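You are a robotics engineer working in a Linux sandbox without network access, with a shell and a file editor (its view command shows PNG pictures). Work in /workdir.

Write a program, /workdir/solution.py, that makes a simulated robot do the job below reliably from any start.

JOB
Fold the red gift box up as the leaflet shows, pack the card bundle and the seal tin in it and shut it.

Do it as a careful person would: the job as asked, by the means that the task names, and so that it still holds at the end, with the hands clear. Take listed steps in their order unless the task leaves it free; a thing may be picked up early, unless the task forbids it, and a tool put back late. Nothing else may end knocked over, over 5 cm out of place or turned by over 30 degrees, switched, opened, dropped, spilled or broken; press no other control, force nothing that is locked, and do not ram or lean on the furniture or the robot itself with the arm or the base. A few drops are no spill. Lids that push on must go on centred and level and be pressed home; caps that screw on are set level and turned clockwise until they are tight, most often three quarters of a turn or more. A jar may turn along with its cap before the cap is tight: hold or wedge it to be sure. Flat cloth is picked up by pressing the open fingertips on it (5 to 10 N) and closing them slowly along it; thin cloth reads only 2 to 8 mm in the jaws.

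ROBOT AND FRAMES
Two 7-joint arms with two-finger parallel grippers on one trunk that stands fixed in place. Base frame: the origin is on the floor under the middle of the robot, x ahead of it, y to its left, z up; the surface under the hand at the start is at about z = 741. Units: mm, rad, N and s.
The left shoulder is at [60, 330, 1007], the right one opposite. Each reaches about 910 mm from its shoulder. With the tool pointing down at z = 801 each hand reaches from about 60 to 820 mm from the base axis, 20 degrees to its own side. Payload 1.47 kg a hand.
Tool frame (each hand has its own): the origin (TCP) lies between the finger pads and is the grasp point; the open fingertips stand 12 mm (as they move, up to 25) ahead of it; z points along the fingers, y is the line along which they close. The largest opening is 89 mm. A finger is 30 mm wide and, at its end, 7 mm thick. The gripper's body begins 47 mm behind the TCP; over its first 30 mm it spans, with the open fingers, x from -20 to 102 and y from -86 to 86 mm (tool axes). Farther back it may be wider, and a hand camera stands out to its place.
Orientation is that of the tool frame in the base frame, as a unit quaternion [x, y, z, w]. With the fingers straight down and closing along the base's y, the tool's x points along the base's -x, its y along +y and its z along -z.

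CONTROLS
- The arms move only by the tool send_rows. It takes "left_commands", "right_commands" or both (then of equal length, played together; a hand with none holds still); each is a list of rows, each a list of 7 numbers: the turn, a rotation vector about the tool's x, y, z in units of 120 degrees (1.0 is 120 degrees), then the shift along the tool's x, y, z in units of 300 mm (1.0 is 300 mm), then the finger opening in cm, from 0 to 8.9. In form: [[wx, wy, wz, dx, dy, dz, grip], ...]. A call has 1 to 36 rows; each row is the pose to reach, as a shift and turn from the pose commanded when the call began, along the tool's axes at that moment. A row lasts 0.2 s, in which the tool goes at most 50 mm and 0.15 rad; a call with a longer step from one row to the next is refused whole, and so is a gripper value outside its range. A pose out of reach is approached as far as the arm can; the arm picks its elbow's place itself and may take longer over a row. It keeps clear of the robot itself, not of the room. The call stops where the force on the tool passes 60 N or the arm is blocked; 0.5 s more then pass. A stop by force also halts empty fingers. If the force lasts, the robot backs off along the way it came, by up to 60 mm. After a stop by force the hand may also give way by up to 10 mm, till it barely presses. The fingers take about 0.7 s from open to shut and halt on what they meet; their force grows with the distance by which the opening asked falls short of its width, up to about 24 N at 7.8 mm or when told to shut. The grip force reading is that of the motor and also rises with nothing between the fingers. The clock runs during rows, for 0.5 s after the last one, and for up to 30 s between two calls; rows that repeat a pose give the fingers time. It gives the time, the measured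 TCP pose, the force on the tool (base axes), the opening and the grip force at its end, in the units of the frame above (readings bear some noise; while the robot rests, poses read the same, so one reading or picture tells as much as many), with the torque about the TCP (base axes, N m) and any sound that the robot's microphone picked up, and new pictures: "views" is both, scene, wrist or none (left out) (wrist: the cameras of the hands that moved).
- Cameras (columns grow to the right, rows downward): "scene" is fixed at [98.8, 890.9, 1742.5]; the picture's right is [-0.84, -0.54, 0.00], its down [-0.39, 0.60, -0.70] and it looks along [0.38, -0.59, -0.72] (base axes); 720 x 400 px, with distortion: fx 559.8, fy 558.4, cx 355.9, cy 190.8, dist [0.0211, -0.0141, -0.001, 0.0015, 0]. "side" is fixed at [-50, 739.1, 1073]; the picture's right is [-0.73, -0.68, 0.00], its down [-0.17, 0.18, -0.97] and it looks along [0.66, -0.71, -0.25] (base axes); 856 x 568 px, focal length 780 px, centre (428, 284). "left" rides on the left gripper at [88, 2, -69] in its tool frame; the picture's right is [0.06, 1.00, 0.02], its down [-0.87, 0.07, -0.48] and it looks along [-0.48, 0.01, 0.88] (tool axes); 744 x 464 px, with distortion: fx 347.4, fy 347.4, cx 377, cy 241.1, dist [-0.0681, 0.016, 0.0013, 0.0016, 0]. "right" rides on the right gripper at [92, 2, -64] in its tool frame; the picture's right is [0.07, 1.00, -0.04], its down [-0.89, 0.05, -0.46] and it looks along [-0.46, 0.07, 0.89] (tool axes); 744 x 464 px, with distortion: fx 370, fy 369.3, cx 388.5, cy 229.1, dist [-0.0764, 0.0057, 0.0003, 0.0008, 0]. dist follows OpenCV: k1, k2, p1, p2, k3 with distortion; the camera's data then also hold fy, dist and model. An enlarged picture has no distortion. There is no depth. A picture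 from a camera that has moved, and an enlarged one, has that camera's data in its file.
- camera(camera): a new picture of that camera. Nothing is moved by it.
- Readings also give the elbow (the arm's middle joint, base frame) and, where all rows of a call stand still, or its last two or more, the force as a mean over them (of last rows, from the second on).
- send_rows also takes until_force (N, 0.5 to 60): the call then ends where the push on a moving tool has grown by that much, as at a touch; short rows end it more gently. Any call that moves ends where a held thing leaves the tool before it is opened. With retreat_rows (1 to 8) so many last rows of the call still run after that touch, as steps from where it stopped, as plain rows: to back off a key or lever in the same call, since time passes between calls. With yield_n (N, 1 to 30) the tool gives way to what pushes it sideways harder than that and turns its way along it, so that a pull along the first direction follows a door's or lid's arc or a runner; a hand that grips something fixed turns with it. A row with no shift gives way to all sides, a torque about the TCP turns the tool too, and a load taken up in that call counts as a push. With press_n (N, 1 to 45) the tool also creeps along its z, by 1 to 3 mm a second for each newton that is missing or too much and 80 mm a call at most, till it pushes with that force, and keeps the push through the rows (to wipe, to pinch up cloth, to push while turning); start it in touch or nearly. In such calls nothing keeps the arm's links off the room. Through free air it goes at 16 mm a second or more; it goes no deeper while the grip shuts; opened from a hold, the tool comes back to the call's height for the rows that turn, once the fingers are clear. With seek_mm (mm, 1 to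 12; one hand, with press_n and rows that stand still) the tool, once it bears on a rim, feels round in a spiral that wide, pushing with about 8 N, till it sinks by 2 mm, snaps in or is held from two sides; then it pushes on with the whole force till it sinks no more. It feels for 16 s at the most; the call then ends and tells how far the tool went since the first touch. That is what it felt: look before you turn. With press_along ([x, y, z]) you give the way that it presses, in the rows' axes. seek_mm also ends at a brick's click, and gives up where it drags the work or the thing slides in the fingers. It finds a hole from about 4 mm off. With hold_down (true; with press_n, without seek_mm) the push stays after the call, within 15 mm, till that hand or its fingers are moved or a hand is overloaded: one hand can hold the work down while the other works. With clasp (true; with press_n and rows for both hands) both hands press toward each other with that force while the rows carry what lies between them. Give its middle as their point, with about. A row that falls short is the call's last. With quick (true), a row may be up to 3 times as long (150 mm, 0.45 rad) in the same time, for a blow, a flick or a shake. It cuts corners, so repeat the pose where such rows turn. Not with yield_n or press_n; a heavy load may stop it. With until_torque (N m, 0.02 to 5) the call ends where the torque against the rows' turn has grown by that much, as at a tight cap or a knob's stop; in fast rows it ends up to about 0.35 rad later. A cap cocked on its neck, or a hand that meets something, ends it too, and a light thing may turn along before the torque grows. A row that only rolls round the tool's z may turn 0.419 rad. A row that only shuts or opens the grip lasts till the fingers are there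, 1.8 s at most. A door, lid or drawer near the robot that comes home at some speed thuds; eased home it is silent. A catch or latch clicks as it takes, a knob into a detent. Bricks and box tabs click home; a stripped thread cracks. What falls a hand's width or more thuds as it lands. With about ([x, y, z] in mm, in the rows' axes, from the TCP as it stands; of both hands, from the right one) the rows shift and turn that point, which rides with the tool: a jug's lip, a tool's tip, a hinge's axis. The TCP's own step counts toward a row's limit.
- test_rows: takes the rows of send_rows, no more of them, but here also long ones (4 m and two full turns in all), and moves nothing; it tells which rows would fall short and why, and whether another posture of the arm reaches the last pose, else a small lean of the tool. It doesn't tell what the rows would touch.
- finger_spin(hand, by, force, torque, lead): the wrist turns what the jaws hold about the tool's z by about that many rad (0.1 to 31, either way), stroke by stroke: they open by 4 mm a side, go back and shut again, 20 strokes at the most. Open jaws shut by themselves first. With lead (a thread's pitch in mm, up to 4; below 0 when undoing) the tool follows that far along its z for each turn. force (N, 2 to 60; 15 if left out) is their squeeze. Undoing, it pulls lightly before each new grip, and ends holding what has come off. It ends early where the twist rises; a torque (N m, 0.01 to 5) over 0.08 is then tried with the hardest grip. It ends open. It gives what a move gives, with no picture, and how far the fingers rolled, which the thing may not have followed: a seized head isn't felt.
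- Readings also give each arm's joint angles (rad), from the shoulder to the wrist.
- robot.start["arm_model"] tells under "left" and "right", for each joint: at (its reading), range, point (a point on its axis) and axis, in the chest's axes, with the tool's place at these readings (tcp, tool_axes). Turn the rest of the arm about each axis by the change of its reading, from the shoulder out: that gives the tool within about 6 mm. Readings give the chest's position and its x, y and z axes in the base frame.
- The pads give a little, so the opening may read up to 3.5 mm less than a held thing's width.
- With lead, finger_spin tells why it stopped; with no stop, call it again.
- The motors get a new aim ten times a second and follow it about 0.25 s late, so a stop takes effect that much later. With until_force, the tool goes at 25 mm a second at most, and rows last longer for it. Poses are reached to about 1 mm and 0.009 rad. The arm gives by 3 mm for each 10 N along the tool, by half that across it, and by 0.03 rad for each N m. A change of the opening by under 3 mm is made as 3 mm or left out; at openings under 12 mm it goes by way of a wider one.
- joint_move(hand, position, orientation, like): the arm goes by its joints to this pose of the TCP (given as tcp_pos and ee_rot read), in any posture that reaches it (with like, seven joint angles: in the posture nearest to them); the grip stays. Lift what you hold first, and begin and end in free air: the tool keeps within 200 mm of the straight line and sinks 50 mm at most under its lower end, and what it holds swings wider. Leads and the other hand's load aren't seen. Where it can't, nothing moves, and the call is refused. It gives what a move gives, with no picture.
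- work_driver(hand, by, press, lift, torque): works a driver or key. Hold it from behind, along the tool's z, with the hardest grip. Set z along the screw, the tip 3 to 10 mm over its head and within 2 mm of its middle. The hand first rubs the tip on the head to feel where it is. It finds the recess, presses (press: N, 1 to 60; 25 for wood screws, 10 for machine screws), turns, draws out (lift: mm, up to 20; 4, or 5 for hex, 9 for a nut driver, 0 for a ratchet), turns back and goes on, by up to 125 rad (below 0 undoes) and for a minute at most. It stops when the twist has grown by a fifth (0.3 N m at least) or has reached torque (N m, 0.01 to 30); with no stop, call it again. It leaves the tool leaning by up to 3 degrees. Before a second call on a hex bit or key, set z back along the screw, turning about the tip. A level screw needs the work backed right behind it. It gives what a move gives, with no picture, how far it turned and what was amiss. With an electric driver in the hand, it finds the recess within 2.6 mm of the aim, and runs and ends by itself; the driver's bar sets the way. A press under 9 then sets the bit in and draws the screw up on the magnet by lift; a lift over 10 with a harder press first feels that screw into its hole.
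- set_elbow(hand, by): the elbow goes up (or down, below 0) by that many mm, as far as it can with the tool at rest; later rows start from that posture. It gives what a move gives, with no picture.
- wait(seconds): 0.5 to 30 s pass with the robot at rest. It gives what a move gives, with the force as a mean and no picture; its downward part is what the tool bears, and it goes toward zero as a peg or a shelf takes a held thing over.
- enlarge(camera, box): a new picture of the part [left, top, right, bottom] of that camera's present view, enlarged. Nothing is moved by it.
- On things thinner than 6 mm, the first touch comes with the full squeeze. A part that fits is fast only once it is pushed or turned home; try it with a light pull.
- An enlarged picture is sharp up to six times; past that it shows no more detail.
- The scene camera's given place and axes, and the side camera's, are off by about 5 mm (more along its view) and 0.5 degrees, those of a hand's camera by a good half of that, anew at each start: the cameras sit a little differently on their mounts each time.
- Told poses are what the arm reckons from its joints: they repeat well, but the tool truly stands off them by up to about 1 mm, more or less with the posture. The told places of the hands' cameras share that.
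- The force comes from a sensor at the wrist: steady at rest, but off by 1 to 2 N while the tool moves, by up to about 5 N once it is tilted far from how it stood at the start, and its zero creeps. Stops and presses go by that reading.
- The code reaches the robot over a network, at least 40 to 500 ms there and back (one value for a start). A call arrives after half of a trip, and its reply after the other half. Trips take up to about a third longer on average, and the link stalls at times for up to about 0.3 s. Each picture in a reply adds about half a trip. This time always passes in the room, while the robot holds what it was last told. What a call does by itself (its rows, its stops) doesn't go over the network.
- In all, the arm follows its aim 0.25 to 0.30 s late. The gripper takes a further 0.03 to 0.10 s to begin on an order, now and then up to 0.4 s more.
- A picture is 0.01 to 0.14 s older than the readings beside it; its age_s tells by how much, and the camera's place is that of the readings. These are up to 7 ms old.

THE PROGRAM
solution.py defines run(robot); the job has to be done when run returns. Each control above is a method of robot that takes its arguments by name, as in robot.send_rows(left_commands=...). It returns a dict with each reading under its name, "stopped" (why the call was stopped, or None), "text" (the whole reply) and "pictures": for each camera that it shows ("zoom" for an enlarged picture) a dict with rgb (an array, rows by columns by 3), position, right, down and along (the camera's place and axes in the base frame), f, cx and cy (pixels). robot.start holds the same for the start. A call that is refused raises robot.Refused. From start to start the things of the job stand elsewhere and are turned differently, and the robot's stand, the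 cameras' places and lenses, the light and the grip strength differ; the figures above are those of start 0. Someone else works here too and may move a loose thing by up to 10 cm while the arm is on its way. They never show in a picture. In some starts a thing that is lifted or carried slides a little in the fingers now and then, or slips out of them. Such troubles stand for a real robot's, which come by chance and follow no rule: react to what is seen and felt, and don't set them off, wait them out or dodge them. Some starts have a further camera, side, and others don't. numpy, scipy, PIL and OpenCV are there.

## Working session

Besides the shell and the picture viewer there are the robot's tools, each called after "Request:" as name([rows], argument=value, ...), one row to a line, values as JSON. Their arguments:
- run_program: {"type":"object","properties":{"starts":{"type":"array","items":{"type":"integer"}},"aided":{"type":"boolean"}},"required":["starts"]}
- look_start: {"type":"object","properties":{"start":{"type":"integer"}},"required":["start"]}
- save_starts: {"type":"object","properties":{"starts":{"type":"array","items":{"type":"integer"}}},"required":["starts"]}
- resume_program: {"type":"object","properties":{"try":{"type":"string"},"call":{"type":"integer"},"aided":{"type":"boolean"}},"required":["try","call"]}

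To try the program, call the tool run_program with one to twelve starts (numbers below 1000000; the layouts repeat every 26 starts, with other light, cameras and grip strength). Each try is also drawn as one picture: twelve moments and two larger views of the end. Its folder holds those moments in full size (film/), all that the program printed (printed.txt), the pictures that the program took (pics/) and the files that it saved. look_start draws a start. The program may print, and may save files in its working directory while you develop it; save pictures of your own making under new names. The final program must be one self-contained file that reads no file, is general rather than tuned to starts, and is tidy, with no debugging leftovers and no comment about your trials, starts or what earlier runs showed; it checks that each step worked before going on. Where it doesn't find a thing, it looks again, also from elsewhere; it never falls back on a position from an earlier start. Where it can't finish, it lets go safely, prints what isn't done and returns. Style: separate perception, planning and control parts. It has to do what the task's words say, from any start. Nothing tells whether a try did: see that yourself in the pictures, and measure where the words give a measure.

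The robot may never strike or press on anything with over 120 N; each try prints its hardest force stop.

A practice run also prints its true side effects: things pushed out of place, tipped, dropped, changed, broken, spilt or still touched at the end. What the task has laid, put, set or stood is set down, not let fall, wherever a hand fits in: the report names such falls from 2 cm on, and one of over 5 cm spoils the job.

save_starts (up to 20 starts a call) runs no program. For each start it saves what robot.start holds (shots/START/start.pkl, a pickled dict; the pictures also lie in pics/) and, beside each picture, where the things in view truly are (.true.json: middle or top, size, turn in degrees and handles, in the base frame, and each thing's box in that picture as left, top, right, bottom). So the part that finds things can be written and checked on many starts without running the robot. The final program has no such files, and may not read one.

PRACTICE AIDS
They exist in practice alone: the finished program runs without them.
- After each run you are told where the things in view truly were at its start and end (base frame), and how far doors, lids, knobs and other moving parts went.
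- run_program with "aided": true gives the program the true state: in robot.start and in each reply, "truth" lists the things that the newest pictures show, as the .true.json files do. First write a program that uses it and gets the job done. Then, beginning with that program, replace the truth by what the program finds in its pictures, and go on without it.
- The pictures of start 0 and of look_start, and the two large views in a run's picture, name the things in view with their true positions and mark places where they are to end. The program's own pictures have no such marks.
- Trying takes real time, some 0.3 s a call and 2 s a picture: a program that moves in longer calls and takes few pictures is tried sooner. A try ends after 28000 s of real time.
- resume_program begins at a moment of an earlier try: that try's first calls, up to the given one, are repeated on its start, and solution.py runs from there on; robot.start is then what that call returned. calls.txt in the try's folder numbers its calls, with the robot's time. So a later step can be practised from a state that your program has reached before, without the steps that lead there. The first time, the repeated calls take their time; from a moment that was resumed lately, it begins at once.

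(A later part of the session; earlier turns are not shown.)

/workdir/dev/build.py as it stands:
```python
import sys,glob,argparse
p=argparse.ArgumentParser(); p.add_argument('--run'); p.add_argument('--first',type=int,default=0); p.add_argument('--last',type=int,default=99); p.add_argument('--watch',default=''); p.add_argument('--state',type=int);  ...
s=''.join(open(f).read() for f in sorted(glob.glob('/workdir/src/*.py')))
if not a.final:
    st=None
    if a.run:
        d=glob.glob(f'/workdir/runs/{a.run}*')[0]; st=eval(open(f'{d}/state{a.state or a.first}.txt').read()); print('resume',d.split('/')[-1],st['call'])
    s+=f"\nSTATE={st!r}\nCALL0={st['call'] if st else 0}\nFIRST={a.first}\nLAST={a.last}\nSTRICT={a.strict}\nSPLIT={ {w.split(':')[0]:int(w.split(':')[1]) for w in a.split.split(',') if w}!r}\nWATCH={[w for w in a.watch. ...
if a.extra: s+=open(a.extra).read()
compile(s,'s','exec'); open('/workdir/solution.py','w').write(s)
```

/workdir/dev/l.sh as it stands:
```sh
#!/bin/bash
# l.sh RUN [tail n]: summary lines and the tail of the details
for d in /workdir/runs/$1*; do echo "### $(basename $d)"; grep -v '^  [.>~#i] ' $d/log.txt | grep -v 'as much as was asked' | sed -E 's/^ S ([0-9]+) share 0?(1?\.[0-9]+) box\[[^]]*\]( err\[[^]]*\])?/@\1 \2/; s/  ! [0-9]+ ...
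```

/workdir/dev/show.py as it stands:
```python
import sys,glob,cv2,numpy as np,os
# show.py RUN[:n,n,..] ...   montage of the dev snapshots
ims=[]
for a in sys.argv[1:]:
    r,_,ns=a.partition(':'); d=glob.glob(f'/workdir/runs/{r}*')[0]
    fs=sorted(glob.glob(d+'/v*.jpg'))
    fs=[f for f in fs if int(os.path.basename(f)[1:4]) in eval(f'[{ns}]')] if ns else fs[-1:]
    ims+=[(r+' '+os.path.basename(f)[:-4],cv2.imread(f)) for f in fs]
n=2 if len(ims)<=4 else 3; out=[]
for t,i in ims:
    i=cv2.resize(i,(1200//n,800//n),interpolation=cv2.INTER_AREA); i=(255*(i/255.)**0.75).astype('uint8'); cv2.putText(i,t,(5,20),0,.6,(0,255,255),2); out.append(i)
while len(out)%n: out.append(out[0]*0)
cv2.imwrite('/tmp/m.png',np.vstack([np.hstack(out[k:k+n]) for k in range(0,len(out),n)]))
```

Request:
run_program(starts=[11,0,2,3,8,10], aided=true)

```text
start 11: the program ran to its end; ended at 657 s after 283 calls; force stops 0; side effects: none; picture: runs/050_start11/film.png
truly, at the start (base frame, mm): red gift box middle [431.0, -42.0, 735.0], turned -79.0 degrees; card bundle middle [421.0, 241.0, 741.0], turned -126.0 degrees; red gift box inside top [433.0, -42.0, 736.0], turned -79.0 degrees; seal tin middle [400.0, -225.0, 741.0], turned -58.0 degrees; red gift box right front ear middle [361.0, -161.0, 735.0], turned to -0.0 degrees (shut 90.0, open 0.0); red gift box right side middle [451.0, -143.0, 735.0], turned to 0.0 degrees (shut 90.0, open 0.0); red gift box left side middle [411.0, 59.0, 735.0], turned to 0.0 degrees (shut 90.0, open 0.0); red gift box left back ear middle [497.0, 76.0, 735.0], turned to 0.0 degrees (shut 90.0, open 0.0); stamp cleaner bottle middle [416.0, 426.0, 845.0], turned -29.0 degrees; red gift box right back ear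 middle [537.0, -126.0, 735.0], turned to 0.0 degrees (shut 90.0, open 0.0); red gift box left front ear middle [321.0, 41.0, 735.0], turned to -0.0 degrees (shut 90.0, open 0.0); red gift box front wall middle [345.0, -59.0, 735.0], turned to -0.0 degrees (shut 90.0, open 0.0); red gift box left lid wing middle [583.0, 83.0, 735.0], turned to 0.0 degrees (shut 90.0, open 0.0); red gift box wall top middle [320.0, -64.0, 735.0], turned to -0.0 degrees (shut 90.0, open 0.0); red gift box inner wall middle [296.0, -69.0, 735.0], turned to 0.0 degrees (shut 90.0, open 0.0); red gift box back wall middle [518.0, -25.0, 735.0], turned to -0.0 degrees (shut 90.0, open 0.0)
truly, at the end (base frame, mm): red gift box middle [433.0, 1.0, 735.0], turned -90.0 degrees; red gift box inside top [435.0, 1.0, 736.0], turned -90.0 degrees; red gift box left back ear middle [497.0, 57.0, 757.0], turned to 89.3 degrees (shut 90.0, open 0.0); red gift box right back ear middle [496.0, -56.0, 757.0], turned to 89.3 degrees (shut 90.0, open 0.0); red gift box back wall middle [501.0, 0.0, 757.0], turned to 87.1 degrees (shut 90.0, open 0.0); red gift box lid middle [441.0, 1.0, 777.0], turned to 94.0 degrees (shut 90.0, open 0.0); red gift box right lid wing middle [438.0, -77.0, 761.0], turned to 88.0 degrees (shut 90.0, open 0.0); red gift box left lid wing middle [439.0, 77.0, 761.0], turned to 89.0 degrees (shut 90.0, open 0.0); red gift box right side middle [433.0, -81.0, 757.0], turned to 89.6 degrees (shut 90.0, open 0.0); red gift box left side middle [434.0, 82.0, 757.0], turned to 89.6 degrees (shut 90.0, open 0.0); leaflet middle [844.0, -32.0, 866.0], turned -83.0 degrees; red gift box wall top middle [370.0, 1.0, 778.0], turned to 88.8 degrees (shut 90.0, open 0.0); red gift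 box left front ear middle [371.0, 53.0, 757.0], turned to 89.6 degrees (shut 90.0, open 0.0); red gift box lid flap middle [379.0, 1.0, 758.0], turned to 85.5 degrees (shut 90.0, open 0.0); red gift box inner wall middle [374.0, 1.0, 757.0], turned to 90.3 degrees (shut 90.0, open 0.0); red gift box front wall middle [367.0, 1.0, 757.0], turned to 89.3 degrees (shut 90.0, open 0.0)
truly, parts that move: red gift box right front ear turns from 90 (shut) to 0 (open) degrees: -0 at the start, -23.1 to 156 on the way, 89.6 at the end; red gift box right side turns from 90 (shut) to 0 (open) degrees: 0 at the start, 0 to 144.1 on the way, 89.6 at the end; red gift box left side turns from 90 (shut) to 0 (open) degrees: 0 at the start, 0 to 144.1 on the way, 89.6 at the end; red gift box left back ear turns from 90 (shut) to 0 (open) degrees: 0 at the start, -22.3 to 158.1 on the way, 89.3 at the end; red gift box right back ear turns from 90 (shut) to 0 (open) degrees: 0 at the start, -23 to 159.2 on the way, 89.3 at the end; red gift box left front ear turns from 90 (shut) to 0 (open) degrees: -0 at the start, -22.3 to 154.4 on the way, 89.6 at the end; red gift box front wall turns from 90 (shut) to 0 (open) degrees: -0 at the start, -0 to 92 on the way, 89.3 at the end; red gift box left lid wing turns from 90 (shut) to 0 (open) degrees: 0 at the start, 0 to 153.8 on the way, 89 at the end
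END True shutting the lid

start 0: the program ran to its end; ended at 635 s after 286 calls; force stops 0; side effects: none; picture: runs/050_start0/film.png
truly, at the start (base frame, mm): red gift box middle [456.0, 4.0, 743.0], turned -108.0 degrees; card bundle middle [396.0, 317.0, 749.0], turned -128.0 degrees; red gift box inside top [458.0, 4.0, 744.0], turned -108.0 degrees; seal tin middle [467.0, -189.0, 749.0], turned -96.0 degrees; red gift box right side middle [422.0, -102.0, 743.0], turned to 0.0 degrees (shut 90.0, open 0.0); red gift box right back ear middle [511.0, -131.0, 743.0], turned to 0.0 degrees (shut 90.0, open 0.0); red gift box right front ear middle [329.0, -72.0, 743.0], turned to -0.0 degrees (shut 90.0, open 0.0); red gift box right lid wing middle [602.0, -149.0, 743.0], turned to 0.0 degrees (shut 90.0, open 0.0); red gift box left front ear middle [397.0, 141.0, 743.0], turned to -0.0 degrees (shut 90.0, open 0.0); red gift box back wall middle [546.0, -25.0, 743.0], turned to -0.0 degrees (shut 90.0, open 0.0); red gift box left side middle [491.0, 111.0, 743.0], turned to 0.0 degrees (shut 90.0, open 0.0); red gift box front wall middle [367.0, 33.0, 743.0], turned to -0.0 degrees (shut 90.0, open 0.0); red gift box wall top middle [341.0, 42.0, 743.0], turned to -0.0 degrees (shut 90.0, open 0.0); red gift box lid middle [630.0, -52.0, 743.0], turned to 0.0 degrees (shut 90.0, open 0.0); red gift box left back ear middle [580.0, 82.0, 743.0], turned to 0.0 degrees (shut 90.0, open 0.0); red gift box inner wall middle [315.0, 50.0, 743.0], turned to 0.0 degrees (shut 90.0, open 0.0)
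truly, at the end (base frame, mm): red gift box middle [432.0, 11.0, 743.0], turned -91.0 degrees; red gift box left back ear middle [499.0, 72.0, 767.0], turned to 89.4 degrees (shut 90.0, open 0.0); red gift box right back ear middle [498.0, -51.0, 767.0], turned to 89.4 degrees (shut 90.0, open 0.0); red gift box back wall middle [503.0, 10.0, 767.0], turned to 87.3 degrees (shut 90.0, open 0.0); red gift box lid middle [439.0, 11.0, 790.0], turned to 92.9 degrees (shut 90.0, open 0.0); red gift box right lid wing middle [436.0, -73.0, 772.0], turned to 88.6 degrees (shut 90.0, open 0.0); red gift box left lid wing middle [437.0, 95.0, 772.0], turned to 89.3 degrees (shut 90.0, open 0.0); red gift box right side middle [431.0, -77.0, 767.0], turned to 89.2 degrees (shut 90.0, open 0.0); red gift box left side middle [433.0, 99.0, 767.0], turned to 89.2 degrees (shut 90.0, open 0.0); red gift box wall top middle [365.0, 12.0, 791.0], turned to 80.8 degrees (shut 90.0, open 0.0); red gift box left front ear middle [366.0, 69.0, 767.0], turned to 89.6 degrees (shut 90.0, open 0.0); red gift box lid flap middle [373.0, 12.0, 770.0], turned to 86.7 degrees (shut 90.0, open 0.0); red gift box inner wall middle [369.0, 12.0, 768.0], turned to 98.2 degrees (shut 90.0, open 0.0); red gift box front wall middle [362.0, 12.0, 767.0], turned to 89.5 degrees (shut 90.0, open 0.0); leaflet middle [947.0, 109.0, 874.0], turned -86.0 degrees; stamp cleaner bottle middle [762.0, 408.0, 854.0], turned 171.0 degrees
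truly, parts that move: red gift box right side turns from 90 (shut) to 0 (open) degrees: 0 at the start, 0 to 144.9 on the way, 89.2 at the end; red gift box right back ear turns from 90 (shut) to 0 (open) degrees: 0 at the start, -24.9 to 156.2 on the way, 89.4 at the end; red gift box right front ear turns from 90 (shut) to 0 (open) degrees: -0 at the start, -24.9 to 155.3 on the way, 89.6 at the end; red gift box right lid wing turns from 90 (shut) to 0 (open) degrees: 0 at the start, 0 to 153 on the way, 88.6 at the end; red gift box left front ear turns from 90 (shut) to 0 (open) degrees: -0 at the start, -25.6 to 156.5 on the way, 89.6 at the end; red gift box back wall turns from 90 (shut) to 0 (open) degrees: -0 at the start, -0.8 to 90.6 on the way, 87.3 at the end; red gift box left side turns from 90 (shut) to 0 (open) degrees: 0 at the start, 0 to 145.2 on the way, 89.2 at the end; red gift box front wall turns from 90 (shut) to 0 (open) degrees: -0 at the start, -0 to 92.3 on the way, 89.5 at the end
END True shutting the lid

start 2: the program ran to its end; ended at 698 s after 289 calls; force stops 0; side effects: none; picture: runs/050_start2/film.png
truly, at the start (base frame, mm): red gift box middle [489.0, -80.0, 733.0], turned -44.0 degrees; card bundle middle [466.0, 249.0, 740.0], turned -122.0 degrees; red gift box inside top [491.0, -78.0, 735.0], turned -44.0 degrees; seal tin middle [559.0, -235.0, 741.0], turned -93.0 degrees; red gift box inner wall middle [394.0, -176.0, 733.0], turned to 0.0 degrees (shut 90.0, open 0.0); red gift box wall top middle [412.0, -158.0, 733.0], turned to -0.0 degrees (shut 90.0, open 0.0); red gift box front wall middle [430.0, -140.0, 733.0], turned to -0.0 degrees (shut 90.0, open 0.0); red gift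 box right front ear middle [501.0, -215.0, 733.0], turned to -0.0 degrees (shut 90.0, open 0.0); red gift box left front ear middle [353.0, -70.0, 733.0], turned to -0.0 degrees (shut 90.0, open 0.0); red gift box right side middle [563.0, -152.0, 733.0], turned to 0.0 degrees (shut 90.0, open 0.0); red gift box left back ear middle [475.0, 53.0, 733.0], turned to 0.0 degrees (shut 90.0, open 0.0); red gift box left lid wing middle [541.0, 105.0, 733.0], turned to 0.0 degrees (shut 90.0, open 0.0); red gift box left side middle [416.0, -7.0, 733.0], turned to 0.0 degrees (shut 90.0, open 0.0); red gift box back wall middle [549.0, -19.0, 733.0], turned to -0.0 degrees (shut 90.0, open 0.0); red gift box right back ear middle [622.0, -92.0, 733.0], turned to 0.0 degrees (shut 90.0, open 0.0); red gift box lid middle [605.0, 38.0, 733.0], turned to -0.0 degrees (shut 90.0, open 0.0)
truly, at the end (base frame, mm): red gift box middle [434.0, 1.0, 733.0], turned -90.0 degrees; red gift box inside top [436.0, 1.0, 735.0], turned -90.0 degrees; red gift box left back ear middle [494.0, 58.0, 755.0], turned to 89.3 degrees (shut 90.0, open 0.0); red gift box right back ear middle [494.0, -56.0, 755.0], turned to 89.3 degrees (shut 90.0, open 0.0); red gift box back wall middle [498.0, 1.0, 755.0], turned to 87.1 degrees (shut 90.0, open 0.0); red gift box lid middle [441.0, 1.0, 777.0], turned to 93.4 degrees (shut 90.0, open 0.0); red gift box left lid wing middle [439.0, 78.0, 761.0], turned to 89.4 degrees (shut 90.0, open 0.0); red gift box right lid wing middle [438.0, -76.0, 761.0], turned to 89.6 degrees (shut 90.0, open 0.0); red gift box left side middle [434.0, 83.0, 755.0], turned to 89.6 degrees (shut 90.0, open 0.0); red gift box right side middle [434.0, -81.0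, 755.0], turned to 89.6 degrees (shut 90.0, open 0.0); red gift box wall top middle [374.0, 1.0, 777.0], turned to 89.2 degrees (shut 90.0, open 0.0); red gift box left front ear middle [374.0, 54.0, 756.0], turned to 89.6 degrees (shut 90.0, open 0.0); red gift box lid flap middle [382.0, 1.0, 759.0], turned to 86.0 degrees (shut 90.0, open 0.0); red gift box inner wall middle [378.0, 1.0, 756.0], turned to 89.9 degrees (shut 90.0, open 0.0); red gift box front wall middle [370.0, 1.0, 755.0], turned to 89.3 degrees (shut 90.0, open 0.0); leaflet middle [955.0, 70.0, 865.0], turned -93.0 degrees
truly, parts that move: red gift box inner wall turns from 90 (shut) to 0 (open) degrees: 0 at the start, -0.1 to 108.1 on the way, 89.9 at the end; red gift box wall top turns from 90 (shut) to 0 (open) degrees: -0 at the start, -0 to 97.5 on the way, 89.2 at the end; red gift box front wall turns from 90 (shut) to 0 (open) degrees: -0 at the start, -0 to 92.5 on the way, 89.3 at the end; red gift box right front ear turns from 90 (shut) to 0 (open) degrees: -0 at the start, -23.3 to 154 on the way, 89.6 at the end; red gift box left front ear turns from 90 (shut) to 0 (open) degrees: -0 at the start, -25.3 to 153.8 on the way, 89.6 at the end; red gift box right side turns from 90 (shut) to 0 (open) degrees: 0 at the start, 0 to 144.2 on the way, 89.6 at the end; red gift box left back ear turns from 90 (shut) to 0 (open) degrees: 0 at the start, -25.2 to 156.4 on the way, 89.3 at the end; red gift box left lid wing turns from 90 (shut) to 0 (open) degrees: 0 at the start, 0 to 154.4 on the way, 89.4 at the end
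END True shutting the lid

start 3: the program ran to its end; ended at 615 s after 281 calls; force stops 0; side effects: none; picture: runs/050_start3/film.png
truly, at the start (base frame, mm): red gift box middle [579.0, 41.0, 735.0], turned -118.0 degrees; card bundle middle [646.0, 281.0, 741.0], turned 129.0 degrees; red gift box inside top [581.0, 40.0, 736.0], turned -118.0 degrees; seal tin middle [594.0, -235.0, 742.0], turned -80.0 degrees; red gift box inner wall middle [450.0, 111.0, 735.0], turned to -0.0 degrees (shut 90.0, open 0.0); red gift box wall top middle [474.0, 97.0, 735.0], turned to -0.0 degrees (shut 90.0, open 0.0); red gift box front wall middle [499.0, 84.0, 735.0], turned to -0.0 degrees (shut 90.0, open 0.0); red gift box left front ear middle [549.0, 175.0, 735.0], turned to -0.0 degrees (shut 90.0, open 0.0); red gift box right front ear middle [450.0, -8.0, 735.0], turned to -0.0 degrees (shut 90.0, open 0.0); red gift box left side middle [628.0, 132.0, 735.0], turned to -0.0 degrees (shut 90.0, open 0.0); red gift box right side middle [530.0, -51.0, 735.0], turned to -0.0 degrees (shut 90.0, open 0.0); red gift box right back ear middle [609.0, -94.0, 735.0], turned to 0.0 degrees (shut 90.0, open 0.0); red gift box back wall middle [659.0, -2.0, 735.0], turned to -0.0 degrees (shut 90.0, open 0.0); red gift box left back ear middle [708.0, 89.0, 735.0], turned to 0.0 degrees (shut 90.0, open 0.0); red gift box right lid wing middle [692.0, -126.0, 735.0], turned to 0.0 degrees (shut 90.0, open 0.0)
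truly, at the end (base frame, mm): red gift box middle [481.0, -1.0, 735.0], turned -91.0 degrees; red gift box left back ear middle [544.0, 48.0, 759.0], turned to 89.5 degrees (shut 90.0, open 0.0); red gift box right back ear middle [542.0, -53.0, 760.0], turned to 89.4 degrees (shut 90.0, open 0.0); red gift box back wall middle [547.0, -2.0, 760.0], turned to 87.5 degrees (shut 90.0, open 0.0); red gift box lid middle [488.0, -1.0, 784.0], turned to 92.7 degrees (shut 90.0, open 0.0); red gift box left lid wing middle [486.0, 73.0, 766.0], turned to 90.3 degrees (shut 90.0, open 0.0); red gift box right lid wing middle [484.0, -75.0, 766.0], turned to 90.2 degrees (shut 90.0, open 0.0); red gift box left side middle [482.0, 78.0, 760.0], turned to 91.0 degrees (shut 90.0, open 0.0); red gift box right side middle [480.0, -80.0, 760.0], turned to 89.4 degrees (shut 90.0, open 0.0); red gift box wall top middle [419.0, 0.0, 785.0], turned to 88.8 degrees (shut 90.0, open 0.0); red gift box lid flap middle [427.0, 0.0, 764.0], turned to 86.9 degrees (shut 90.0, open 0.0); red gift box left front ear middle [420.0, 50.0, 759.0], turned to 89.6 degrees (shut 90.0, open 0.0); red gift box inner wall middle [422.0, 0.0, 760.0], turned to 90.3 degrees (shut 90.0, open 0.0); red gift box front wall middle [415.0, 0.0, 760.0], turned to 89.4 degrees (shut 90.0, open 0.0); leaflet middle [1031.0, 155.0, 866.0], turned -84.0 degrees
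truly, parts that move: red gift box inner wall turns from 90 (shut) to 0 (open) degrees: -0 at the start, -0 to 108.7 on the way, 90.3 at the end; red gift box wall top turns from 90 (shut) to 0 (open) degrees: -0 at the start, -0 to 98.7 on the way, 88.8 at the end; red gift box front wall turns from 90 (shut) to 0 (open) degrees: -0 at the start, -0 to 90.8 on the way, 89.4 at the end; red gift box left front ear turns from 90 (shut) to 0 (open) degrees: -0 at the start, -21.7 to 152.6 on the way, 89.6 at the end; red gift box right front ear turns from 90 (shut) to 0 (open) degrees: -0 at the start, -22.8 to 155 on the way, 89.6 at the end; red gift box left side turns from 90 (shut) to 0 (open) degrees: -0 at the start, -0 to 143.9 on the way, 91 at the end; red gift box right side turns from 90 (shut) to 0 (open) degrees: -0 at the start, -0 to 144.2 on the way, 89.4 at the end; red gift box right back ear turns from 90 (shut) to 0 (open) degrees: 0 at the start, -22.7 to 159.7 on the way, 89.4 at the end
END True shutting the lid

start 8: the program ran to its end; ended at 709 s after 298 calls; force stops 0; side effects: none; picture: runs/050_start8/film.png
truly, at the start (base frame, mm): red gift box middle [483.0, 6.0, 734.0], turned -88.0 degrees; card bundle middle [513.0, 234.0, 741.0], turned -112.0 degrees; red gift box inside top [485.0, 6.0, 735.0], turned -88.0 degrees; seal tin middle [455.0, -260.0, 741.0], turned -99.0 degrees; red gift box right front ear middle [399.0, -98.0, 734.0], turned to -0.0 degrees (shut 90.0, open 0.0); red gift box right side middle [487.0, -95.0, 734.0], turned to -0.0 degrees (shut 90.0, open 0.0); red gift box left front ear middle [393.0, 105.0, 734.0], turned to -0.0 degrees (shut 90.0, open 0.0); red gift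 box left side middle [480.0, 108.0, 734.0], turned to -0.0 degrees (shut 90.0, open 0.0); red gift box right back ear middle [571.0, -93.0, 734.0], turned to 0.0 degrees (shut 90.0, open 0.0); red gift box left back ear middle [564.0, 110.0, 734.0], turned to 0.0 degrees (shut 90.0, open 0.0); red gift box front wall middle [399.0, 3.0, 734.0], turned to -0.0 degrees (shut 90.0, open 0.0); red gift box wall top middle [373.0, 3.0, 734.0], turned to -0.0 degrees (shut 90.0, open 0.0); red gift box inner wall middle [347.0, 2.0, 734.0], turned to 0.0 degrees (shut 90.0, open 0.0); red gift box back wall middle [568.0, 9.0, 734.0], turned to -0.0 degrees (shut 90.0, open 0.0); red gift box right lid wing middle [653.0, -79.0, 734.0], turned to 0.0 degrees (shut 90.0, open 0.0); red gift box left lid wing middle [647.0, 102.0, 734.0], turned to 0.0 degrees (shut 90.0, open 0.0)
truly, at the end (base frame, mm): red gift box middle [432.0, -1.0, 734.0], turned -90.0 degrees; card bundle middle [437.0, 35.0, 744.0], turned -179.0 degrees; red gift box inside top [433.0, -1.0, 735.0], turned -90.0 degrees; seal tin middle [438.0, -35.0, 744.0], turned -174.0 degrees; red gift box right back ear middle [491.0, -55.0, 756.0], turned to 89.4 degrees (shut 90.0, open 0.0); red gift box left back ear middle [491.0, 53.0, 756.0], turned to 89.4 degrees (shut 90.0, open 0.0); red gift box back wall middle [495.0, -1.0, 756.0], turned to 87.2 degrees (shut 90.0, open 0.0); red gift box lid middle [439.0, -1.0, 778.0], turned to 93.7 degrees (shut 90.0, open 0.0); red gift box right lid wing middle [436.0, -75.0, 761.0], turned to 90.2 degrees (shut 90.0, open 0.0); red gift box left lid wing middle [436.0, 74.0, 761.0], turned to 89.7 degrees (shut 90.0, open 0.0); red gift box right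 side middle [432.0, -80.0, 756.0], turned to 89.6 degrees (shut 90.0, open 0.0); red gift box left side middle [431.0, 78.0, 756.0], turned to 89.7 degrees (shut 90.0, open 0.0); red gift box wall top middle [372.0, -1.0, 779.0], turned to 88.3 degrees (shut 90.0, open 0.0); red gift box left front ear middle [372.0, 50.0, 756.0], turned to 89.6 degrees (shut 90.0, open 0.0); red gift box lid flap middle [381.0, -1.0, 759.0], turned to 85.9 degrees (shut 90.0, open 0.0); leaflet middle [853.0, 44.0, 865.0], turned -82.0 degrees
truly, parts that move: red gift box right front ear turns from 90 (shut) to 0 (open) degrees: -0 at the start, -24.1 to 153 on the way, 89.6 at the end; red gift box right side turns from 90 (shut) to 0 (open) degrees: -0 at the start, -0 to 144.6 on the way, 89.6 at the end; red gift box left front ear turns from 90 (shut) to 0 (open) degrees: -0 at the start, -23.8 to 155.4 on the way, 89.6 at the end; red gift box left side turns from 90 (shut) to 0 (open) degrees: -0 at the start, -0 to 144.5 on the way, 89.7 at the end; red gift box right back ear turns from 90 (shut) to 0 (open) degrees: 0 at the start, -24.1 to 157.1 on the way, 89.4 at the end; red gift box left back ear turns from 90 (shut) to 0 (open) degrees: 0 at the start, -23.8 to 159.7 on the way, 89.4 at the end; red gift box front wall turns from 90 (shut) to 0 (open) degrees: -0 at the start, -0 to 92.6 on the way, 89.3 at the end; red gift box wall top turns from 90 (shut) to 0 (open) degrees: -0 at the start, -0 to 97.5 on the way, 88.3 at the end
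Packing the card bundle: the card bundle does not go down into the box
END True shutting the lid

start 10: the program ran to its end; ended at 281 s after 130 calls; force stops 0; side effects: gift box front is still touched; gift box inner is still touched; gift box left side is still touched; picture: runs/050_start10/film.png
truly, at the start (base frame, mm): red gift box middle [508.0, -7.0, 733.0], turned -108.0 degrees; card bundle middle [453.0, 230.0, 740.0], turned 31.0 degrees; red gift box inside top [510.0, -8.0, 734.0], turned -108.0 degrees; seal tin middle [542.0, -244.0, 740.0], turned -104.0 degrees; red gift box left front ear middle [455.0, 115.0, 733.0], turned to -0.0 degrees (shut 90.0, open 0.0); red gift box left side middle [539.0, 87.0, 733.0], turned to -0.0 degrees (shut 90.0, open 0.0); red gift box inner wall middle [372.0, 38.0, 733.0], turned to 0.0 degrees (shut 90.0, open 0.0); red gift box wall top middle [397.0, 29.0, 733.0], turned to -0.0 degrees (shut 90.0, open 0.0); red gift box front wall middle [423.0, 21.0, 733.0], turned to -0.0 degrees (shut 90.0, open 0.0); red gift box right side middle [477.0, -102.0, 733.0], turned to -0.0 degrees (shut 90.0, open 0.0); red gift box right front ear middle [392.0, -74.0, 733.0], turned to -0.0 degrees (shut 90.0, open 0.0); red gift box right back ear middle [561.0, -130.0, 733.0], turned to 0.0 degrees (shut 90.0, open 0.0); red gift box left back ear middle [623.0, 59.0, 733.0], turned to 0.0 degrees (shut 90.0, open 0.0); red gift box back wall middle [593.0, -35.0, 733.0], turned to -0.0 degrees (shut 90.0, open 0.0); red gift box right lid wing middle [647.0, -147.0, 733.0], turned to 0.0 degrees (shut 90.0, open 0.0); red gift box lid middle [672.0, -62.0, 733.0], turned to -0.0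 degrees (shut 90.0, open 0.0)
truly, at the end (base frame, mm): red gift box middle [620.0, 52.0, 922.0], turned -91.0 degrees; card bundle middle [453.0, 230.0, 740.0], turned 31.0 degrees; red gift box inside top [622.0, 51.0, 924.0], turned -91.0 degrees; seal tin middle [542.0, -244.0, 740.0], turned -104.0 degrees; red gift box left front ear middle [559.0, 78.0, 972.0], turned to 90.0 degrees (shut 90.0, open 0.0); red gift box inner wall middle [562.0, 37.0, 945.0], turned to 119.4 degrees (shut 90.0, open 0.0); red gift box front wall middle [556.0, 39.0, 943.0], turned to 90.5 degrees (shut 90.0, open 0.0); red gift box wall top middle [559.0, 24.0, 963.0], turned to 60.0 degrees (shut 90.0, open 0.0); red gift box left side middle [622.0, 100.0, 987.0], turned to 88.1 degrees (shut 90.0, open 0.0); red gift box right side middle [619.0, -24.0, 898.0], turned to 88.9 degrees (shut 90.0, open 0.0); red gift box left back ear middle [710.0, 104.0, 989.0], turned to -12.1 degrees (shut 90.0, open 0.0); red gift box back wall middle [710.0, 51.0, 922.0], turned to -0.9 degrees (shut 90.0, open 0.0); red gift box right back ear middle [707.0, -30.0, 894.0], turned to -12.8 degrees (shut 90.0, open 0.0); red gift box lid middle [793.0, 51.0, 920.0], turned to -0.0 degrees (shut 90.0, open 0.0); red gift box left lid wing middle [798.0, 123.0, 972.0], turned to 0.1 degrees (shut 90.0, open 0.0); red gift box right lid wing middle [795.0, -22.0, 868.0], turned to 0.7 degrees (shut 90.0, open 0.0)
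truly, parts that move: red gift box left front ear turns from 90 (shut) to 0 (open) degrees: -0 at the start, -27.2 to 153.2 on the way, 90 at the end; red gift box left side turns from 90 (shut) to 0 (open) degrees: -0 at the start, -0 to 145.8 on the way, 88.1 at the end; red gift box inner wall turns from 90 (shut) to 0 (open) degrees: 0 at the start, -0.1 to 120.9 on the way, 119.4 at the end; red gift box wall top turns from 90 (shut) to 0 (open) degrees: -0 at the start, -0 to 70.7 on the way, 60 at the end; red gift box front wall turns from 90 (shut) to 0 (open) degrees: -0 at the start, -0 to 91.8 on the way, 90.5 at the end; red gift box right side turns from 90 (shut) to 0 (open) degrees: -0 at the start, -0 to 146.5 on the way, 88.9 at the end; red gift box right front ear turns from 90 (shut) to 0 (open) degrees: -0 at the start, -27.9 to 155 on the way, 90 at the end; red gift box right back ear turns from 90 (shut) to 0 (open) degrees: 0 at the start, -27.9 to 0 on the way, -12.8 at the end
END False the inner wall
```

```bash
cd /workdir; awk '/^== 6/,0' runs/050_start10/log.txt | cut -c1-150 | tr -s ' '; echo; awk '/^== 6/,/^== 7/' runs/050_start0/log.txt | cut -c1-150| tr -s ' '; echo; awk '/^== 6/,/^== 7/' runs/050_start3/log.txt | cut -c1-150| tr -s ' '; grep dims runs/050_start{10,0,3}/log.txt
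```

```text
== 6 the inner wall call 91 t 189.3 real 255
 . 92 hold+3 l[49.8 34.5 76.8] F[-0.1 -0.2 -0.6] w0
 . 94 hold+5 l[50. 34.6 14.8] F[-0.1 0. 0.5] w0
 > 95 hold+6 l[50. 34.4 7. ] F[-0.4 -0.3 19.1] w0
 . 96 roll_front+6 r[-178.2 -41.4 18.9] F[ 0.3 -0.4 0.1] w0
 > 97 roll_front+7 r[-26.6 -40.8 60.9] F[-3.4 0.3 4.9] w0
 . 98 roll_front+10 l[-52.4 41.2 66.6] F[ 0.4 0.1 -0.2] w45
 ~ 99 stopped in row 18 (left hand): the held thing left the tool
 > 100 roll_front+12 l[-54.2 40.8 27.9] F[ 1. -0.1 3.2] w23 r[-27.8 -41.2 35.4] F[0. 0.3 0. ] w0
 > 101 roll_front+14 r[-51.7 -41. 8.9] F[0.2 0.4 0. ] w31
 > 102 roll_front+15 l[-51.4 41.4 8.8] F[ 0.3 0.2 -0.3] w31
 > 103 lock_front+7 l[-61.5 41.3 8.3] F[0.1 0.1 1.1] w9 r[-61.9 -40.5 8.5] F[-0.2 -0.3 5.6] w9
 . 104 lock_front+10 r[-62.2 -21.7 64. ] F[-0.3 0.2 -0.2] w0
 > 105 lock_front+11 r[-60.6 -21.4 55.9] F[-2.4 -0.4 23.7] w0
 > 106 lock_front+12 l[-61.5 41.2 9. ] F[ 0.6 -0. -0.3] w13
 > 107 lock_front+13 r[-59.5 -21.3 54.3] F[ 0.8 1. 38.8] w0
 > 108 lock_front+14 r[-65. -40.9 76.6] F[-0.1 -0.1 0. ] w0
 > 109 lock_front+6 r[-51.2 -41.3 9. ] F[0.1 0.2 0.1] w31
 > 110 lock_front+7 l[-61.5 41.5 8.4] F[-0.2 0.7 2.7] w9 r[-61.4 -41.3 8.6] F[-1.7 -2. 2.3] w9
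 . 111 lock_front+10 r[-60.4 -22.1 64.3] F[-0.2 0.1 0. ] w0
 > 112 lock_front+11 r[-59.1 -21.2 55.7] F[ 0.1 -0.4 23.1] w0
 > 113 lock_front+12 l[-62. 41.1 9.5] F[ 0.1 -0.1 -0.5] w13
 > 114 lock_front+13 r[-59.2 -21.3 54.5] F[ 0.8 1.3 38.7] w0
 > 115 lock_front+14 r[-65.1 -41. 76.9] F[0.2 0.1 0.1] w0
 > 116 lock_front+17 l[-62. 41.6 76.1] F[-1.2 0.2 -1. ] w43
 . 117 survey+4 l[150.9 73.9 224.4] F[-0.9 -0.4 -0.2] w9 r[150.6 -74.3 224.7] F[0.6 0. 0.3] w0
 . 120 survey+4 l[-41.1 74.7 224.7] F[0.8 0. 0. ] w9 r[-39.6 -73.8 224.7] F[ 0.2 -0.3 -0.1] w0
 . 123 survey+4 l[160.9 72.7 223.9] F[-0.8 -0.3 0. ] w9 r[162.3 -73.9 225.7] F[-0.4 0.6 0.4] w0
 . 126 survey+4 l[ 59.8 74.5 224.1] F[ 0.7 0.6 -0.2] w9 r[ 59.6 -74.5 224.6] F[-0.1 -0.3 -0.5] w0
 EXC Failure('the box is not to be seen as expected')
 # 130 box[499.3 0. -0.6] err[-120.7 -52. 0.4] tilt36 fw=90 wt=60 iw=119 lfe=90 rs=89
END False the inner wall t 277.5 real 425

== 6 the inner wall call 91 t 187.6 real 246
 . 92 mend_postures+5 l[ -3.6 160.9 255. ] F[ 0.1 0.3 -0.1] w0
 . 94 mend_postures+7 l[152.5 70.3 222.8] F[ 0.1 -0.3 0.5] w0
 . 95 hold+3 l[54.1 46.7 77.9] F[-0.3 -0.4 0.3] w0
 . 97 hold+5 l[54.3 44.9 14.6] F[ 0.2 -0.5 -0.2] w0
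 > 98 hold+6 l[54.4 45. 6.6] F[ 0.3 0.7 20.3] w0
 . 99 roll_front+6 r[-181.8 -52.2 18.2] F[-0.1 0.4 -0.2] w0
 > 100 roll_front+7 r[-31. -52. 60.1] F[-3.6 -2.2 6. ] w0
 . 101 roll_front+10 l[-56.8 51.5 66.9] F[0.1 0.5 0.1] w45
 > 102 roll_front+12 l[-60. 52.2 25.6] F[0.2 0.2 2.2] w23 r[-32.2 -52.2 35. ] F[ 0.1 -0.1 0.1] w0
 ~ 103 stopped in row 11 (left hand): the held thing left the tool
 > 104 roll_front+14 r[-55.7 -52. 8. ] F[ 0.7 -0.5 0. ] w31
 > 105 roll_front+15 l[-55.6 52.5 7.9] F[ 0.5 0.3 -0.7] w32
 > 106 lock_front+7 l[-65.9 51.9 7.4] F[-0.1 0.8 -0.2] w9 r[-66. -52.6 8. ] F[-0.6 -2.1 4.2] w9
 . 107 lock_front+10 r[-65. -17. 63.8] F[0. 0.2 0.3] w0
 > 108 lock_front+11 r[-63.8 -16.4 53.9] F[ 1.8 0.7 20.2] w0
 > 109 lock_front+12 l[-65.7 52.3 8.8] F[-0.2 -0.2 -0.3] w12
 ! 110 heard: click, click
 > 110 lock_front+13 r[-64. -16.3 52.4] F[ 3. 0.5 34.3] w0
 > 111 lock_front+14 r[-69.6 -52.4 75.5] F[ 0.1 -0.2 -0.1] w0
 > 112 lock_front+17 l[-65.5 53. 75.4] F[ 0.1 -0.1 -0.2] w42
 . 113 survey+4 l[150. 74.7 224.6] F[-0.1 0.4 -0.9] w0 r[150.6 -74.2 224.5] F[ 0. -0.4 0.4] w0
 S 115 share 0.88 box[444.8 8.4 -0.1] err[ 0.8 0.4 -0.1] wt=86(90) ls=89(90) rs=89(88)
== 7 the left back ear call 115 t 246.2 real 329

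== 6 the inner wall call 91 t 185.7 real 259
 . 92 hold+3 l[50. 36.6 77.7] F[0.1 0. 0.3] w0
 . 94 hold+5 l[50. 37.1 15.2] F[ 0. -0.1 0. ] w0
 > 95 hold+6 l[49.9 36.3 6.2] F[ 0.6 -1.1 18.1] w0
 . 96 roll_front+6 r[-182.5 -43.5 19.3] F[ 0. 0.4 -0.2] w0
 > 97 roll_front+7 r[-23.5 -43.3 62.7] F[-0.3 -0.1 3.2] w0
 . 98 roll_front+10 l[-50.6 43.5 68.3] F[-0.2 0.1 0.1] w47
 > 99 roll_front+12 l[-53.8 43.5 28.9] F[ 0.2 -0.4 6.5] w24 r[-25.7 -43.3 36.8] F[ 0. -0.3 0.2] w0
 ~ 100 stopped in row 18 (left hand): the held thing left the tool
 > 101 roll_front+14 r[-51.5 -43.3 8.4] F[ 0. -0.3 0.2] w30
 > 102 roll_front+15 l[-52. 43.7 8.2] F[ 0.7 -0. 0. ] w31
 > 103 lock_front+7 l[-61.4 44.1 8.4] F[ 0.9 -0.1 2.9] w9 r[-62.1 -43.7 8.5] F[-0.9 0.5 3.2] w9
 . 104 lock_front+10 r[-61.1 -19.1 66.4] F[ 0.2 -0.1 0.3] w0
 > 105 lock_front+11 r[-60.4 -18.6 56.5] F[ 0.3 0.5 19.5] w0
 ! 106 heard: click, click
 > 106 lock_front+12 l[-62.3 44.1 8.8] F[ 0.1 -0. -0. ] w13
 > 107 lock_front+13 r[-60.1 -18.9 54.4] F[ 2.5 3. 33.4] w0
 > 108 lock_front+14 r[-65.7 -44. 78.4] F[-0.3 -0.1 -0.1] w0
 > 109 lock_front+17 l[-62.3 43.8 78. ] F[0.2 0. 0.1] w43
 . 110 survey+4 l[ 94.8 74.3 226.1] F[-0.2 -0.3 0.2] w0 r[ 92.9 -73.1 224.7] F[ 0.5 -0.3 -0.3] w0
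 S 112 share 0.85 box[563. 1.2 0.7] err[-1. 1.2 -0.3] wt=92(90) iw=87(90) ls=89(90) lfe=90(88) rs=89(87) rfe=90(90)
== 7 the left back ear call 112 t 235.2 real 332
runs/050_start10/log.txt:  dims [152.2 130.8  48.1 731.3] [151.0, 130.0, 3.0] [731.0, 734.0]
runs/050_start0/log.txt:  dims [174.7 139.2  47.6 741.4] [176.0, 140.0, 3.0] [741.0, 744.0]
runs/050_start3/log.txt:  dims [157.6 130.7  50.3 732.9] [157.0, 130.0, 3.0] [733.0, 736.0]
```

```bash
cd /workdir && dev/l.sh 050 | sed 's/hand out of reach, approached as far as the arm can//' | cut -c1-700; python dev/show.py 050_start10
```

```text
### 050_start0
@21 .95 
  dims [174.7 139.2  47.6 741.4] [176.0, 140.0, 3.0] [741.0, 744.0]
 | 1:  bring 445 11 @29 .98 @44 .90 ls=86(86) lfe=-11(0) lbe=-11(0)  | 2: @59 .80 rs=86(85) rfe=-11(0) rbe=-11(0)  | 3: @69 .89 ls=82(82) lfe=88(89)  | 4: @79 .94 rs=82(82) rfe=88(91)  | 5: @91 .94 fw=35(36)  | 6: cc @115 .88 wt=86(90) ls=89(90) rs=89(88)  | 7: @128 .92 lbe=89(85)  | 8: @138 .97 rbe=88(85)  | 9: @151 .95 fw=89(89) iw=95(90)  | 10: @162 .98 bw=4(5)  | 11:  bring 386 11 @170 .95 wt=82(90) @185 .95 llw=90(90)  | 12: @200 .93 bw=7(8) rlw=89(89)  | 13: @216 .93 lf=55(57)  | 14: @229 .89 iw=98(90)  | 15: @246 .88  | 16: @266 .93  | 17: @284 .93 bw=87(89) l=93(90) lf=87(90) 
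END True shutting the lid t 632.6 real 819
### 050_start10
@21 1.00 
  dims [152.2 130.8  48.1 731.3] [151.0, 130.0, 3.0] [731.0, 734.0]
 | 1:  bring 500 0 @29 1.00 @44 .90 ls=86(85) lfe=-12(0) lbe=-12(0)  | 2: @59 .82 rs=87(86) rfe=-13(0) rbe=-13(0)  | 3: @69 .87 lfe=86(86)  | 4: @79 .94 rs=83(82) rfe=88(88)  | 5: @91 .92  | 6: 
 EXC Failure('the box is not to be seen as expected')
END False the inner wall t 277.5 real 425
### 050_start11
@21 1.00 
  dims [162.7 132.   43.7 732.7] [162.0, 132.0, 3.0] [733.0, 736.0]
 | 1:  bring 430 0 @29 1.00 @44 .90 ls=85(84) lfe=-9(0) lbe=-9(0)  | 2: @59 .81 rs=85(84) rfe=-10(0) rbe=-10(0)  | 3: @69 .88 ls=82(82) lfe=87(87)  | 4: @79 .93 rs=82(81) rfe=88(88)  | 5: @91 .94  | 6: cc @112 .84 wt=94(90) ls=90(89) rs=90(88) rfe=90(78)  | 7: @125 .92 lbe=90(85)  | 8: @135 .94 lfe=90(76) rbe=90(85)  | 9: @148 .90 fw=89(87) iw=87(90) lfe=90(81)  | 10: @159 .99 bw=6(6)  | 11:  bring 399 0 @167 .99 wt=90(90) @182 .99 llw=90(89)  | 12: @197 .99 rlw=88(87)  | 13: @213 .97 bw=9(10) lf=55(57)  | 14: @226 .96 iw=90(90)  | 15: @243 .96  | 16: @263 .95  | 17: @281 .91 bw=87(89) l=94(90) lfe=90(75) 
END True shutting the lid t 654.6 real 858
### 050_start2
@21 .99 
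  dims [163.4 126.4  43.9 731.2] [163.0, 126.0, 3.0] [732.0, 735.0]
 | 1:  bring 486 0 @30 1.00  bring 486 0 @38 1.00 @53 .90 ls=86(86) lfe=-11(0) lbe=-11(0)  | 2: @68 .83 rs=85(85) rfe=-10(0) rbe=-10(0)  | 3: @78 .88 ls=82(82) lfe=87(87)  | 4: @88 .94 rs=82(82) rfe=88(88)  | 5: @100 .88 fw=34(34)  | 6: cc @121 .89 wt=94(75) ls=90(89) lfe=90(89) rs=90(89)  | 7: @131 .91 lbe=89(85)  | 8: @141 .92 rbe=91(85)  | 9: @154 .90 fw=89(89) iw=87(90)  | 10: @165 .92 bw=6(6)  | 11:  bring 407 0 @173 .91 wt=91(75) @188 .90 llw=90(89)  | 12: @206 .94 bw=9(9) rlw=90(90)  | 13: @222 .94 lf=54(56)  | 14: @235 .89 iw=90(90)  | 15: @252 .93  | 16: @269 .92  | 17: @287 .92 bw=87(89) l=93(91) lf=86(90) rbe=89(98) 
END True shutting the lid t 695.1 real 886
### 050_start3
@21 1.00 
  dims [157.6 130.7  50.3 732.9] [157.0, 130.0, 3.0] [733.0, 736.0]
 | 1:  bring 569 0 @29 .99 @44 .91 ls=85(84) lfe=-9(0) lbe=-9(0)  | 2: @59 .81 rs=85(83) rfe=-10(0) rbe=-10(0)  | 3: @69 .87 lfe=86(87)  | 4: @79 .91 rfe=87(90)  | 5: @91 .93 fw=32(34)  | 6: cc @112 .85 wt=92(90) iw=87(90) ls=89(90) lfe=90(88) rs=89(87) rfe=90(90)  | 7: @122 .92 lbe=93(85)  | 8: @132 .93 rbe=90(85)  | 9: @145 .96 fw=89(89)  | 10: @159 .97 bw=5(5)  | 11:  bring 398 0 @167 .96 @182 .93 llw=90(90)  | 12: @197 .97 bw=8(8) rlw=90(90)  | 13: @213 .89 lf=56(57)  | 14: @226 .93 wt=89(90) iw=90(90)  | 15: @243 .92  | 16: @260 .95  | 17: 
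  ! 264 left : row 6 (row 6: the arm is stretched; short by 3.0 mm and 0.0 rad)
@279 .91 bw=88(88) l=93(90) lf=87(90) lbe=90(95) 
END True shutting the lid t 613.2 real 821
### 050_start8
@20 .98 
  dims [159.  124.9  45.  732.1] [158.0, 124.0, 3.0] [732.0, 735.0]
 | 1: @35 .88 ls=86(84) lfe=-10(0) lbe=-10(0)  | 2: @50 .81 rs=86(84) rfe=-10(0) rbe=-10(0)  | 3: @60 .87 ls=82(80) lfe=88(87)  | 4: @70 .92 rs=82(80) rfe=87(88)  | 5: @82 .93  | 6: cc @103 .88 wt=94(75) ls=90(88) lfe=90(77) rs=90(88)  | 7: @113 .92 lbe=91(85)  | 8: @123 .93 rfe=90(90) rbe=89(85)  | 9: @136 .91 fw=89(88) iw=87(90) lfe=90(81)  | 10: @150 .95 bw=6(7)  | 11:  bring 407 0 @158 .94 wt=91(75) @173 .94 llw=90(89)  | 12: @188 .96 bw=9(10) rlw=91(90)  | 13: @204 .93 lf=55(57)  | 14: @217 .87 iw=90(90)  | 15: 
 PRINT Packing the card bundle: the card bundle does not go down into the box
@236 .93 
 RETRY packing the card bundle
@254 .91  | 16: @271 .90  | 17:  bring 435 0 @279 .90 wt=88(75) lfe=90(76) @297 .92 bw=87(88) l=94(90) lf=86(90) lbe=89(98) 
END True shutting the lid t 706.3 real 912
```

```bash
cd /workdir && cat dev/show.py; python dev/build.py --run 050_start10 --first 6 --last 6 --watch roll_front,lock_front
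```

```text
import sys,glob,cv2,numpy as np,os
# show.py RUN[:n,n,..] ...   montage of the dev snapshots
ims=[]
for a in sys.argv[1:]:
    r,_,ns=a.partition(':'); d=glob.glob(f'/workdir/runs/{r}*')[0]
    fs=sorted(glob.glob(d+'/v*.jpg'))
    fs=[f for f in fs if int(os.path.basename(f)[1:4]) in eval(f'[{ns}]')] if ns else fs[-1:]
    ims+=[(r+' '+os.path.basename(f)[:-4],cv2.imread(f)) for f in fs]
n=2 if len(ims)<=4 else 3; out=[]
for t,i in ims:
    i=cv2.resize(i,(1200//n,800//n),interpolation=cv2.INTER_AREA); i=(255*(i/255.)**0.75).astype('uint8'); cv2.putText(i,t,(5,20),0,.6,(0,255,255),2); out.append(i)
while len(out)%n: out.append(out[0]*0)
cv2.imwrite('/tmp/m.png',np.vstack([np.hstack(out[k:k+n]) for k in range(0,len(out),n)]))
resume 050_start10 91
```

Request:
resume_program(try="050_start10", call=91, aided=true)

```text
start 10: the program ran to its end; ended at 282 s after 54 calls; force stops 0; side effects: gift box front is still touched; gift box inner is still touched; gift box left side is still touched; picture: runs/051_start10/film.png
truly, at the start (base frame, mm): red gift box middle [508.0, -7.0, 733.0], turned -108.0 degrees; card bundle middle [453.0, 230.0, 740.0], turned 31.0 degrees; red gift box inside top [510.0, -8.0, 734.0], turned -108.0 degrees; seal tin middle [542.0, -244.0, 740.0], turned -104.0 degrees; red gift box left front ear middle [455.0, 115.0, 733.0], turned to -0.0 degrees (shut 90.0, open 0.0); red gift box left side middle [539.0, 87.0, 733.0], turned to -0.0 degrees (shut 90.0, open 0.0); red gift box inner wall middle [372.0, 38.0, 733.0], turned to 0.0 degrees (shut 90.0, open 0.0); red gift box wall top middle [397.0, 29.0, 733.0], turned to -0.0 degrees (shut 90.0, open 0.0); red gift box front wall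 middle [423.0, 21.0, 733.0], turned to -0.0 degrees (shut 90.0, open 0.0); red gift box right side middle [477.0, -102.0, 733.0], turned to -0.0 degrees (shut 90.0, open 0.0); red gift box right front ear middle [392.0, -74.0, 733.0], turned to -0.0 degrees (shut 90.0, open 0.0); red gift box right back ear middle [561.0, -130.0, 733.0], turned to 0.0 degrees (shut 90.0, open 0.0); red gift box left back ear middle [623.0, 59.0, 733.0], turned to 0.0 degrees (shut 90.0, open 0.0); red gift box back wall middle [593.0, -35.0, 733.0], turned to -0.0 degrees (shut 90.0, open 0.0); red gift box right lid wing middle [647.0, -147.0, 733.0], turned to 0.0 degrees (shut 90.0, open 0.0); red gift box lid middle [672.0, -62.0, 733.0], turned to -0.0 degrees (shut 90.0, open 0.0)
truly, at the end (base frame, mm): red gift box middle [622.0, 51.0, 922.0], turned -91.0 degrees; card bundle middle [453.0, 230.0, 740.0], turned 31.0 degrees; red gift box inside top [623.0, 50.0, 923.0], turned -91.0 degrees; seal tin middle [542.0, -244.0, 740.0], turned -104.0 degrees; red gift box left front ear middle [560.0, 77.0, 970.0], turned to 90.0 degrees (shut 90.0, open 0.0); red gift box inner wall middle [563.0, 35.0, 944.0], turned to 119.4 degrees (shut 90.0, open 0.0); red gift box front wall middle [557.0, 37.0, 941.0], turned to 90.5 degrees (shut 90.0, open 0.0); red gift box wall top middle [560.0, 23.0, 962.0], turned to 60.1 degrees (shut 90.0, open 0.0); red gift box left side middle [622.0, 100.0, 985.0], turned to 88.2 degrees (shut 90.0, open 0.0); red gift box right side middle [621.0, -26.0, 898.0], turned to 88.9 degrees (shut 90.0, open 0.0); red gift box left back ear middle [710.0, 104.0, 988.0], turned to -12.1 degrees (shut 90.0, open 0.0); red gift box back wall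 middle [711.0, 50.0, 921.0], turned to -0.9 degrees (shut 90.0, open 0.0); red gift box right back ear middle [709.0, -31.0, 894.0], turned to -12.8 degrees (shut 90.0, open 0.0); red gift box lid middle [795.0, 50.0, 920.0], turned to -0.0 degrees (shut 90.0, open 0.0); red gift box left lid wing middle [798.0, 123.0, 971.0], turned to 0.1 degrees (shut 90.0, open 0.0); red gift box right lid wing middle [797.0, -23.0, 870.0], turned to 1.2 degrees (shut 90.0, open 0.0)
truly, parts that move: red gift box left front ear turns from 90 (shut) to 0 (open) degrees: -0 at the start, -27.2 to 153.2 on the way, 90 at the end; red gift box left side turns from 90 (shut) to 0 (open) degrees: -0 at the start, -0 to 145.8 on the way, 88.2 at the end; red gift box inner wall turns from 90 (shut) to 0 (open) degrees: 0 at the start, -0.1 to 120.4 on the way, 119.4 at the end; red gift box wall top turns from 90 (shut) to 0 (open) degrees: -0 at the start, -0 to 70.6 on the way, 60.1 at the end; red gift box front wall turns from 90 (shut) to 0 (open) degrees: -0 at the start, -0 to 91.9 on the way, 90.5 at the end; red gift box right side turns from 90 (shut) to 0 (open) degrees: -0 at the start, -0 to 146.5 on the way, 88.9 at the end; red gift box right front ear turns from 90 (shut) to 0 (open) degrees: -0 at the start, -27.9 to 155 on the way, 90 at the end; red gift box right back ear turns from 90 (shut) to 0 (open) degrees: 0 at the start, -27.9 to 0 on the way, -12.8 at the end
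END False the inner wall
```

```bash
cd /workdir && grep -E '^  [>#]' runs/051*/log.txt | sed -E 's/box\[[^]]*\] //' | tr -s ' ' | awk '/^ >/{t=$3;next}{print t,$0}'; ls runs/051*/v*.jpg | xargs -n1 basename | tr '\n' ' '
```

```text
roll_front+7  # 99 err[-0.7 0. 0.4] fw=92 wt=60 iw=20 ls=83 lfe=105 lbe=-12 rs=83 rfe=104 rbe=-13
roll_front+12  # 102 err[-0.7 0. -0.6] fw=89 wt=52 iw=106 ls=86 lfe=89 rs=86 rfe=89
roll_front+14  # 104 err[-0.7 -1. -1.6] iw=102
roll_front+15  # 106 err[ 1.3 -1. 0.4]
lock_front+7  # 108 err[ 0.3 -1. 0.4] wt=59 iw=120
lock_front+11  # 111 err[ 0.3 -1. -0.6]
lock_front+12  # 113 err[ 1.3 -1. -0.6] wt=70 iw=107
lock_front+13  # 115 err[ 1.3 -1. -0.6]
lock_front+14  # 117 err[ 2.3 -1. -0.6]
lock_front+6  # 119 err[ 1.3 -2. -1.6] wt=67
lock_front+7  # 121 err[ 0.3 0. -0.6] wt=60 iw=119
lock_front+11  # 124 err[ 0.3 0. -0.6]
lock_front+12  # 126 err[ 0.3 0. -0.6] wt=70 iw=108
lock_front+13  # 128 err[ 0.3 0. -0.6]
lock_front+14  # 130 err[ 2.3 0. -0.6] wt=67
lock_front+17  # 132 err[17.3 -9. 3.4] tilt18 fw=84 wt=46 iw=90
lock_front+17  # 145 err[-122.7 -51. 0.4] tilt35 fw=90 wt=60 iw=119 rs=89
v099_roll_front+7.jpg v102_roll_front+12.jpg v104_roll_front+14.jpg v106_roll_front+15.jpg v108_lock_front+7.jpg v111_lock_front+11.jpg v113_lock_front+12.jpg v115_lock_front+13.jpg v117_lock_front+14.jpg v119_lock_front+6.jpg v121_lock_front+7.jpg v124_lock_front+11.jpg v126_lock_front+12.jpg v128_lock_front+13.jpg v130_lock_front+14.jpg v132_lock_front+17.jpg v145_end.jpg 
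```

```bash
cd /workdir && python dev/show.py 051:104,115,130,132
```

```text
(no output)
```

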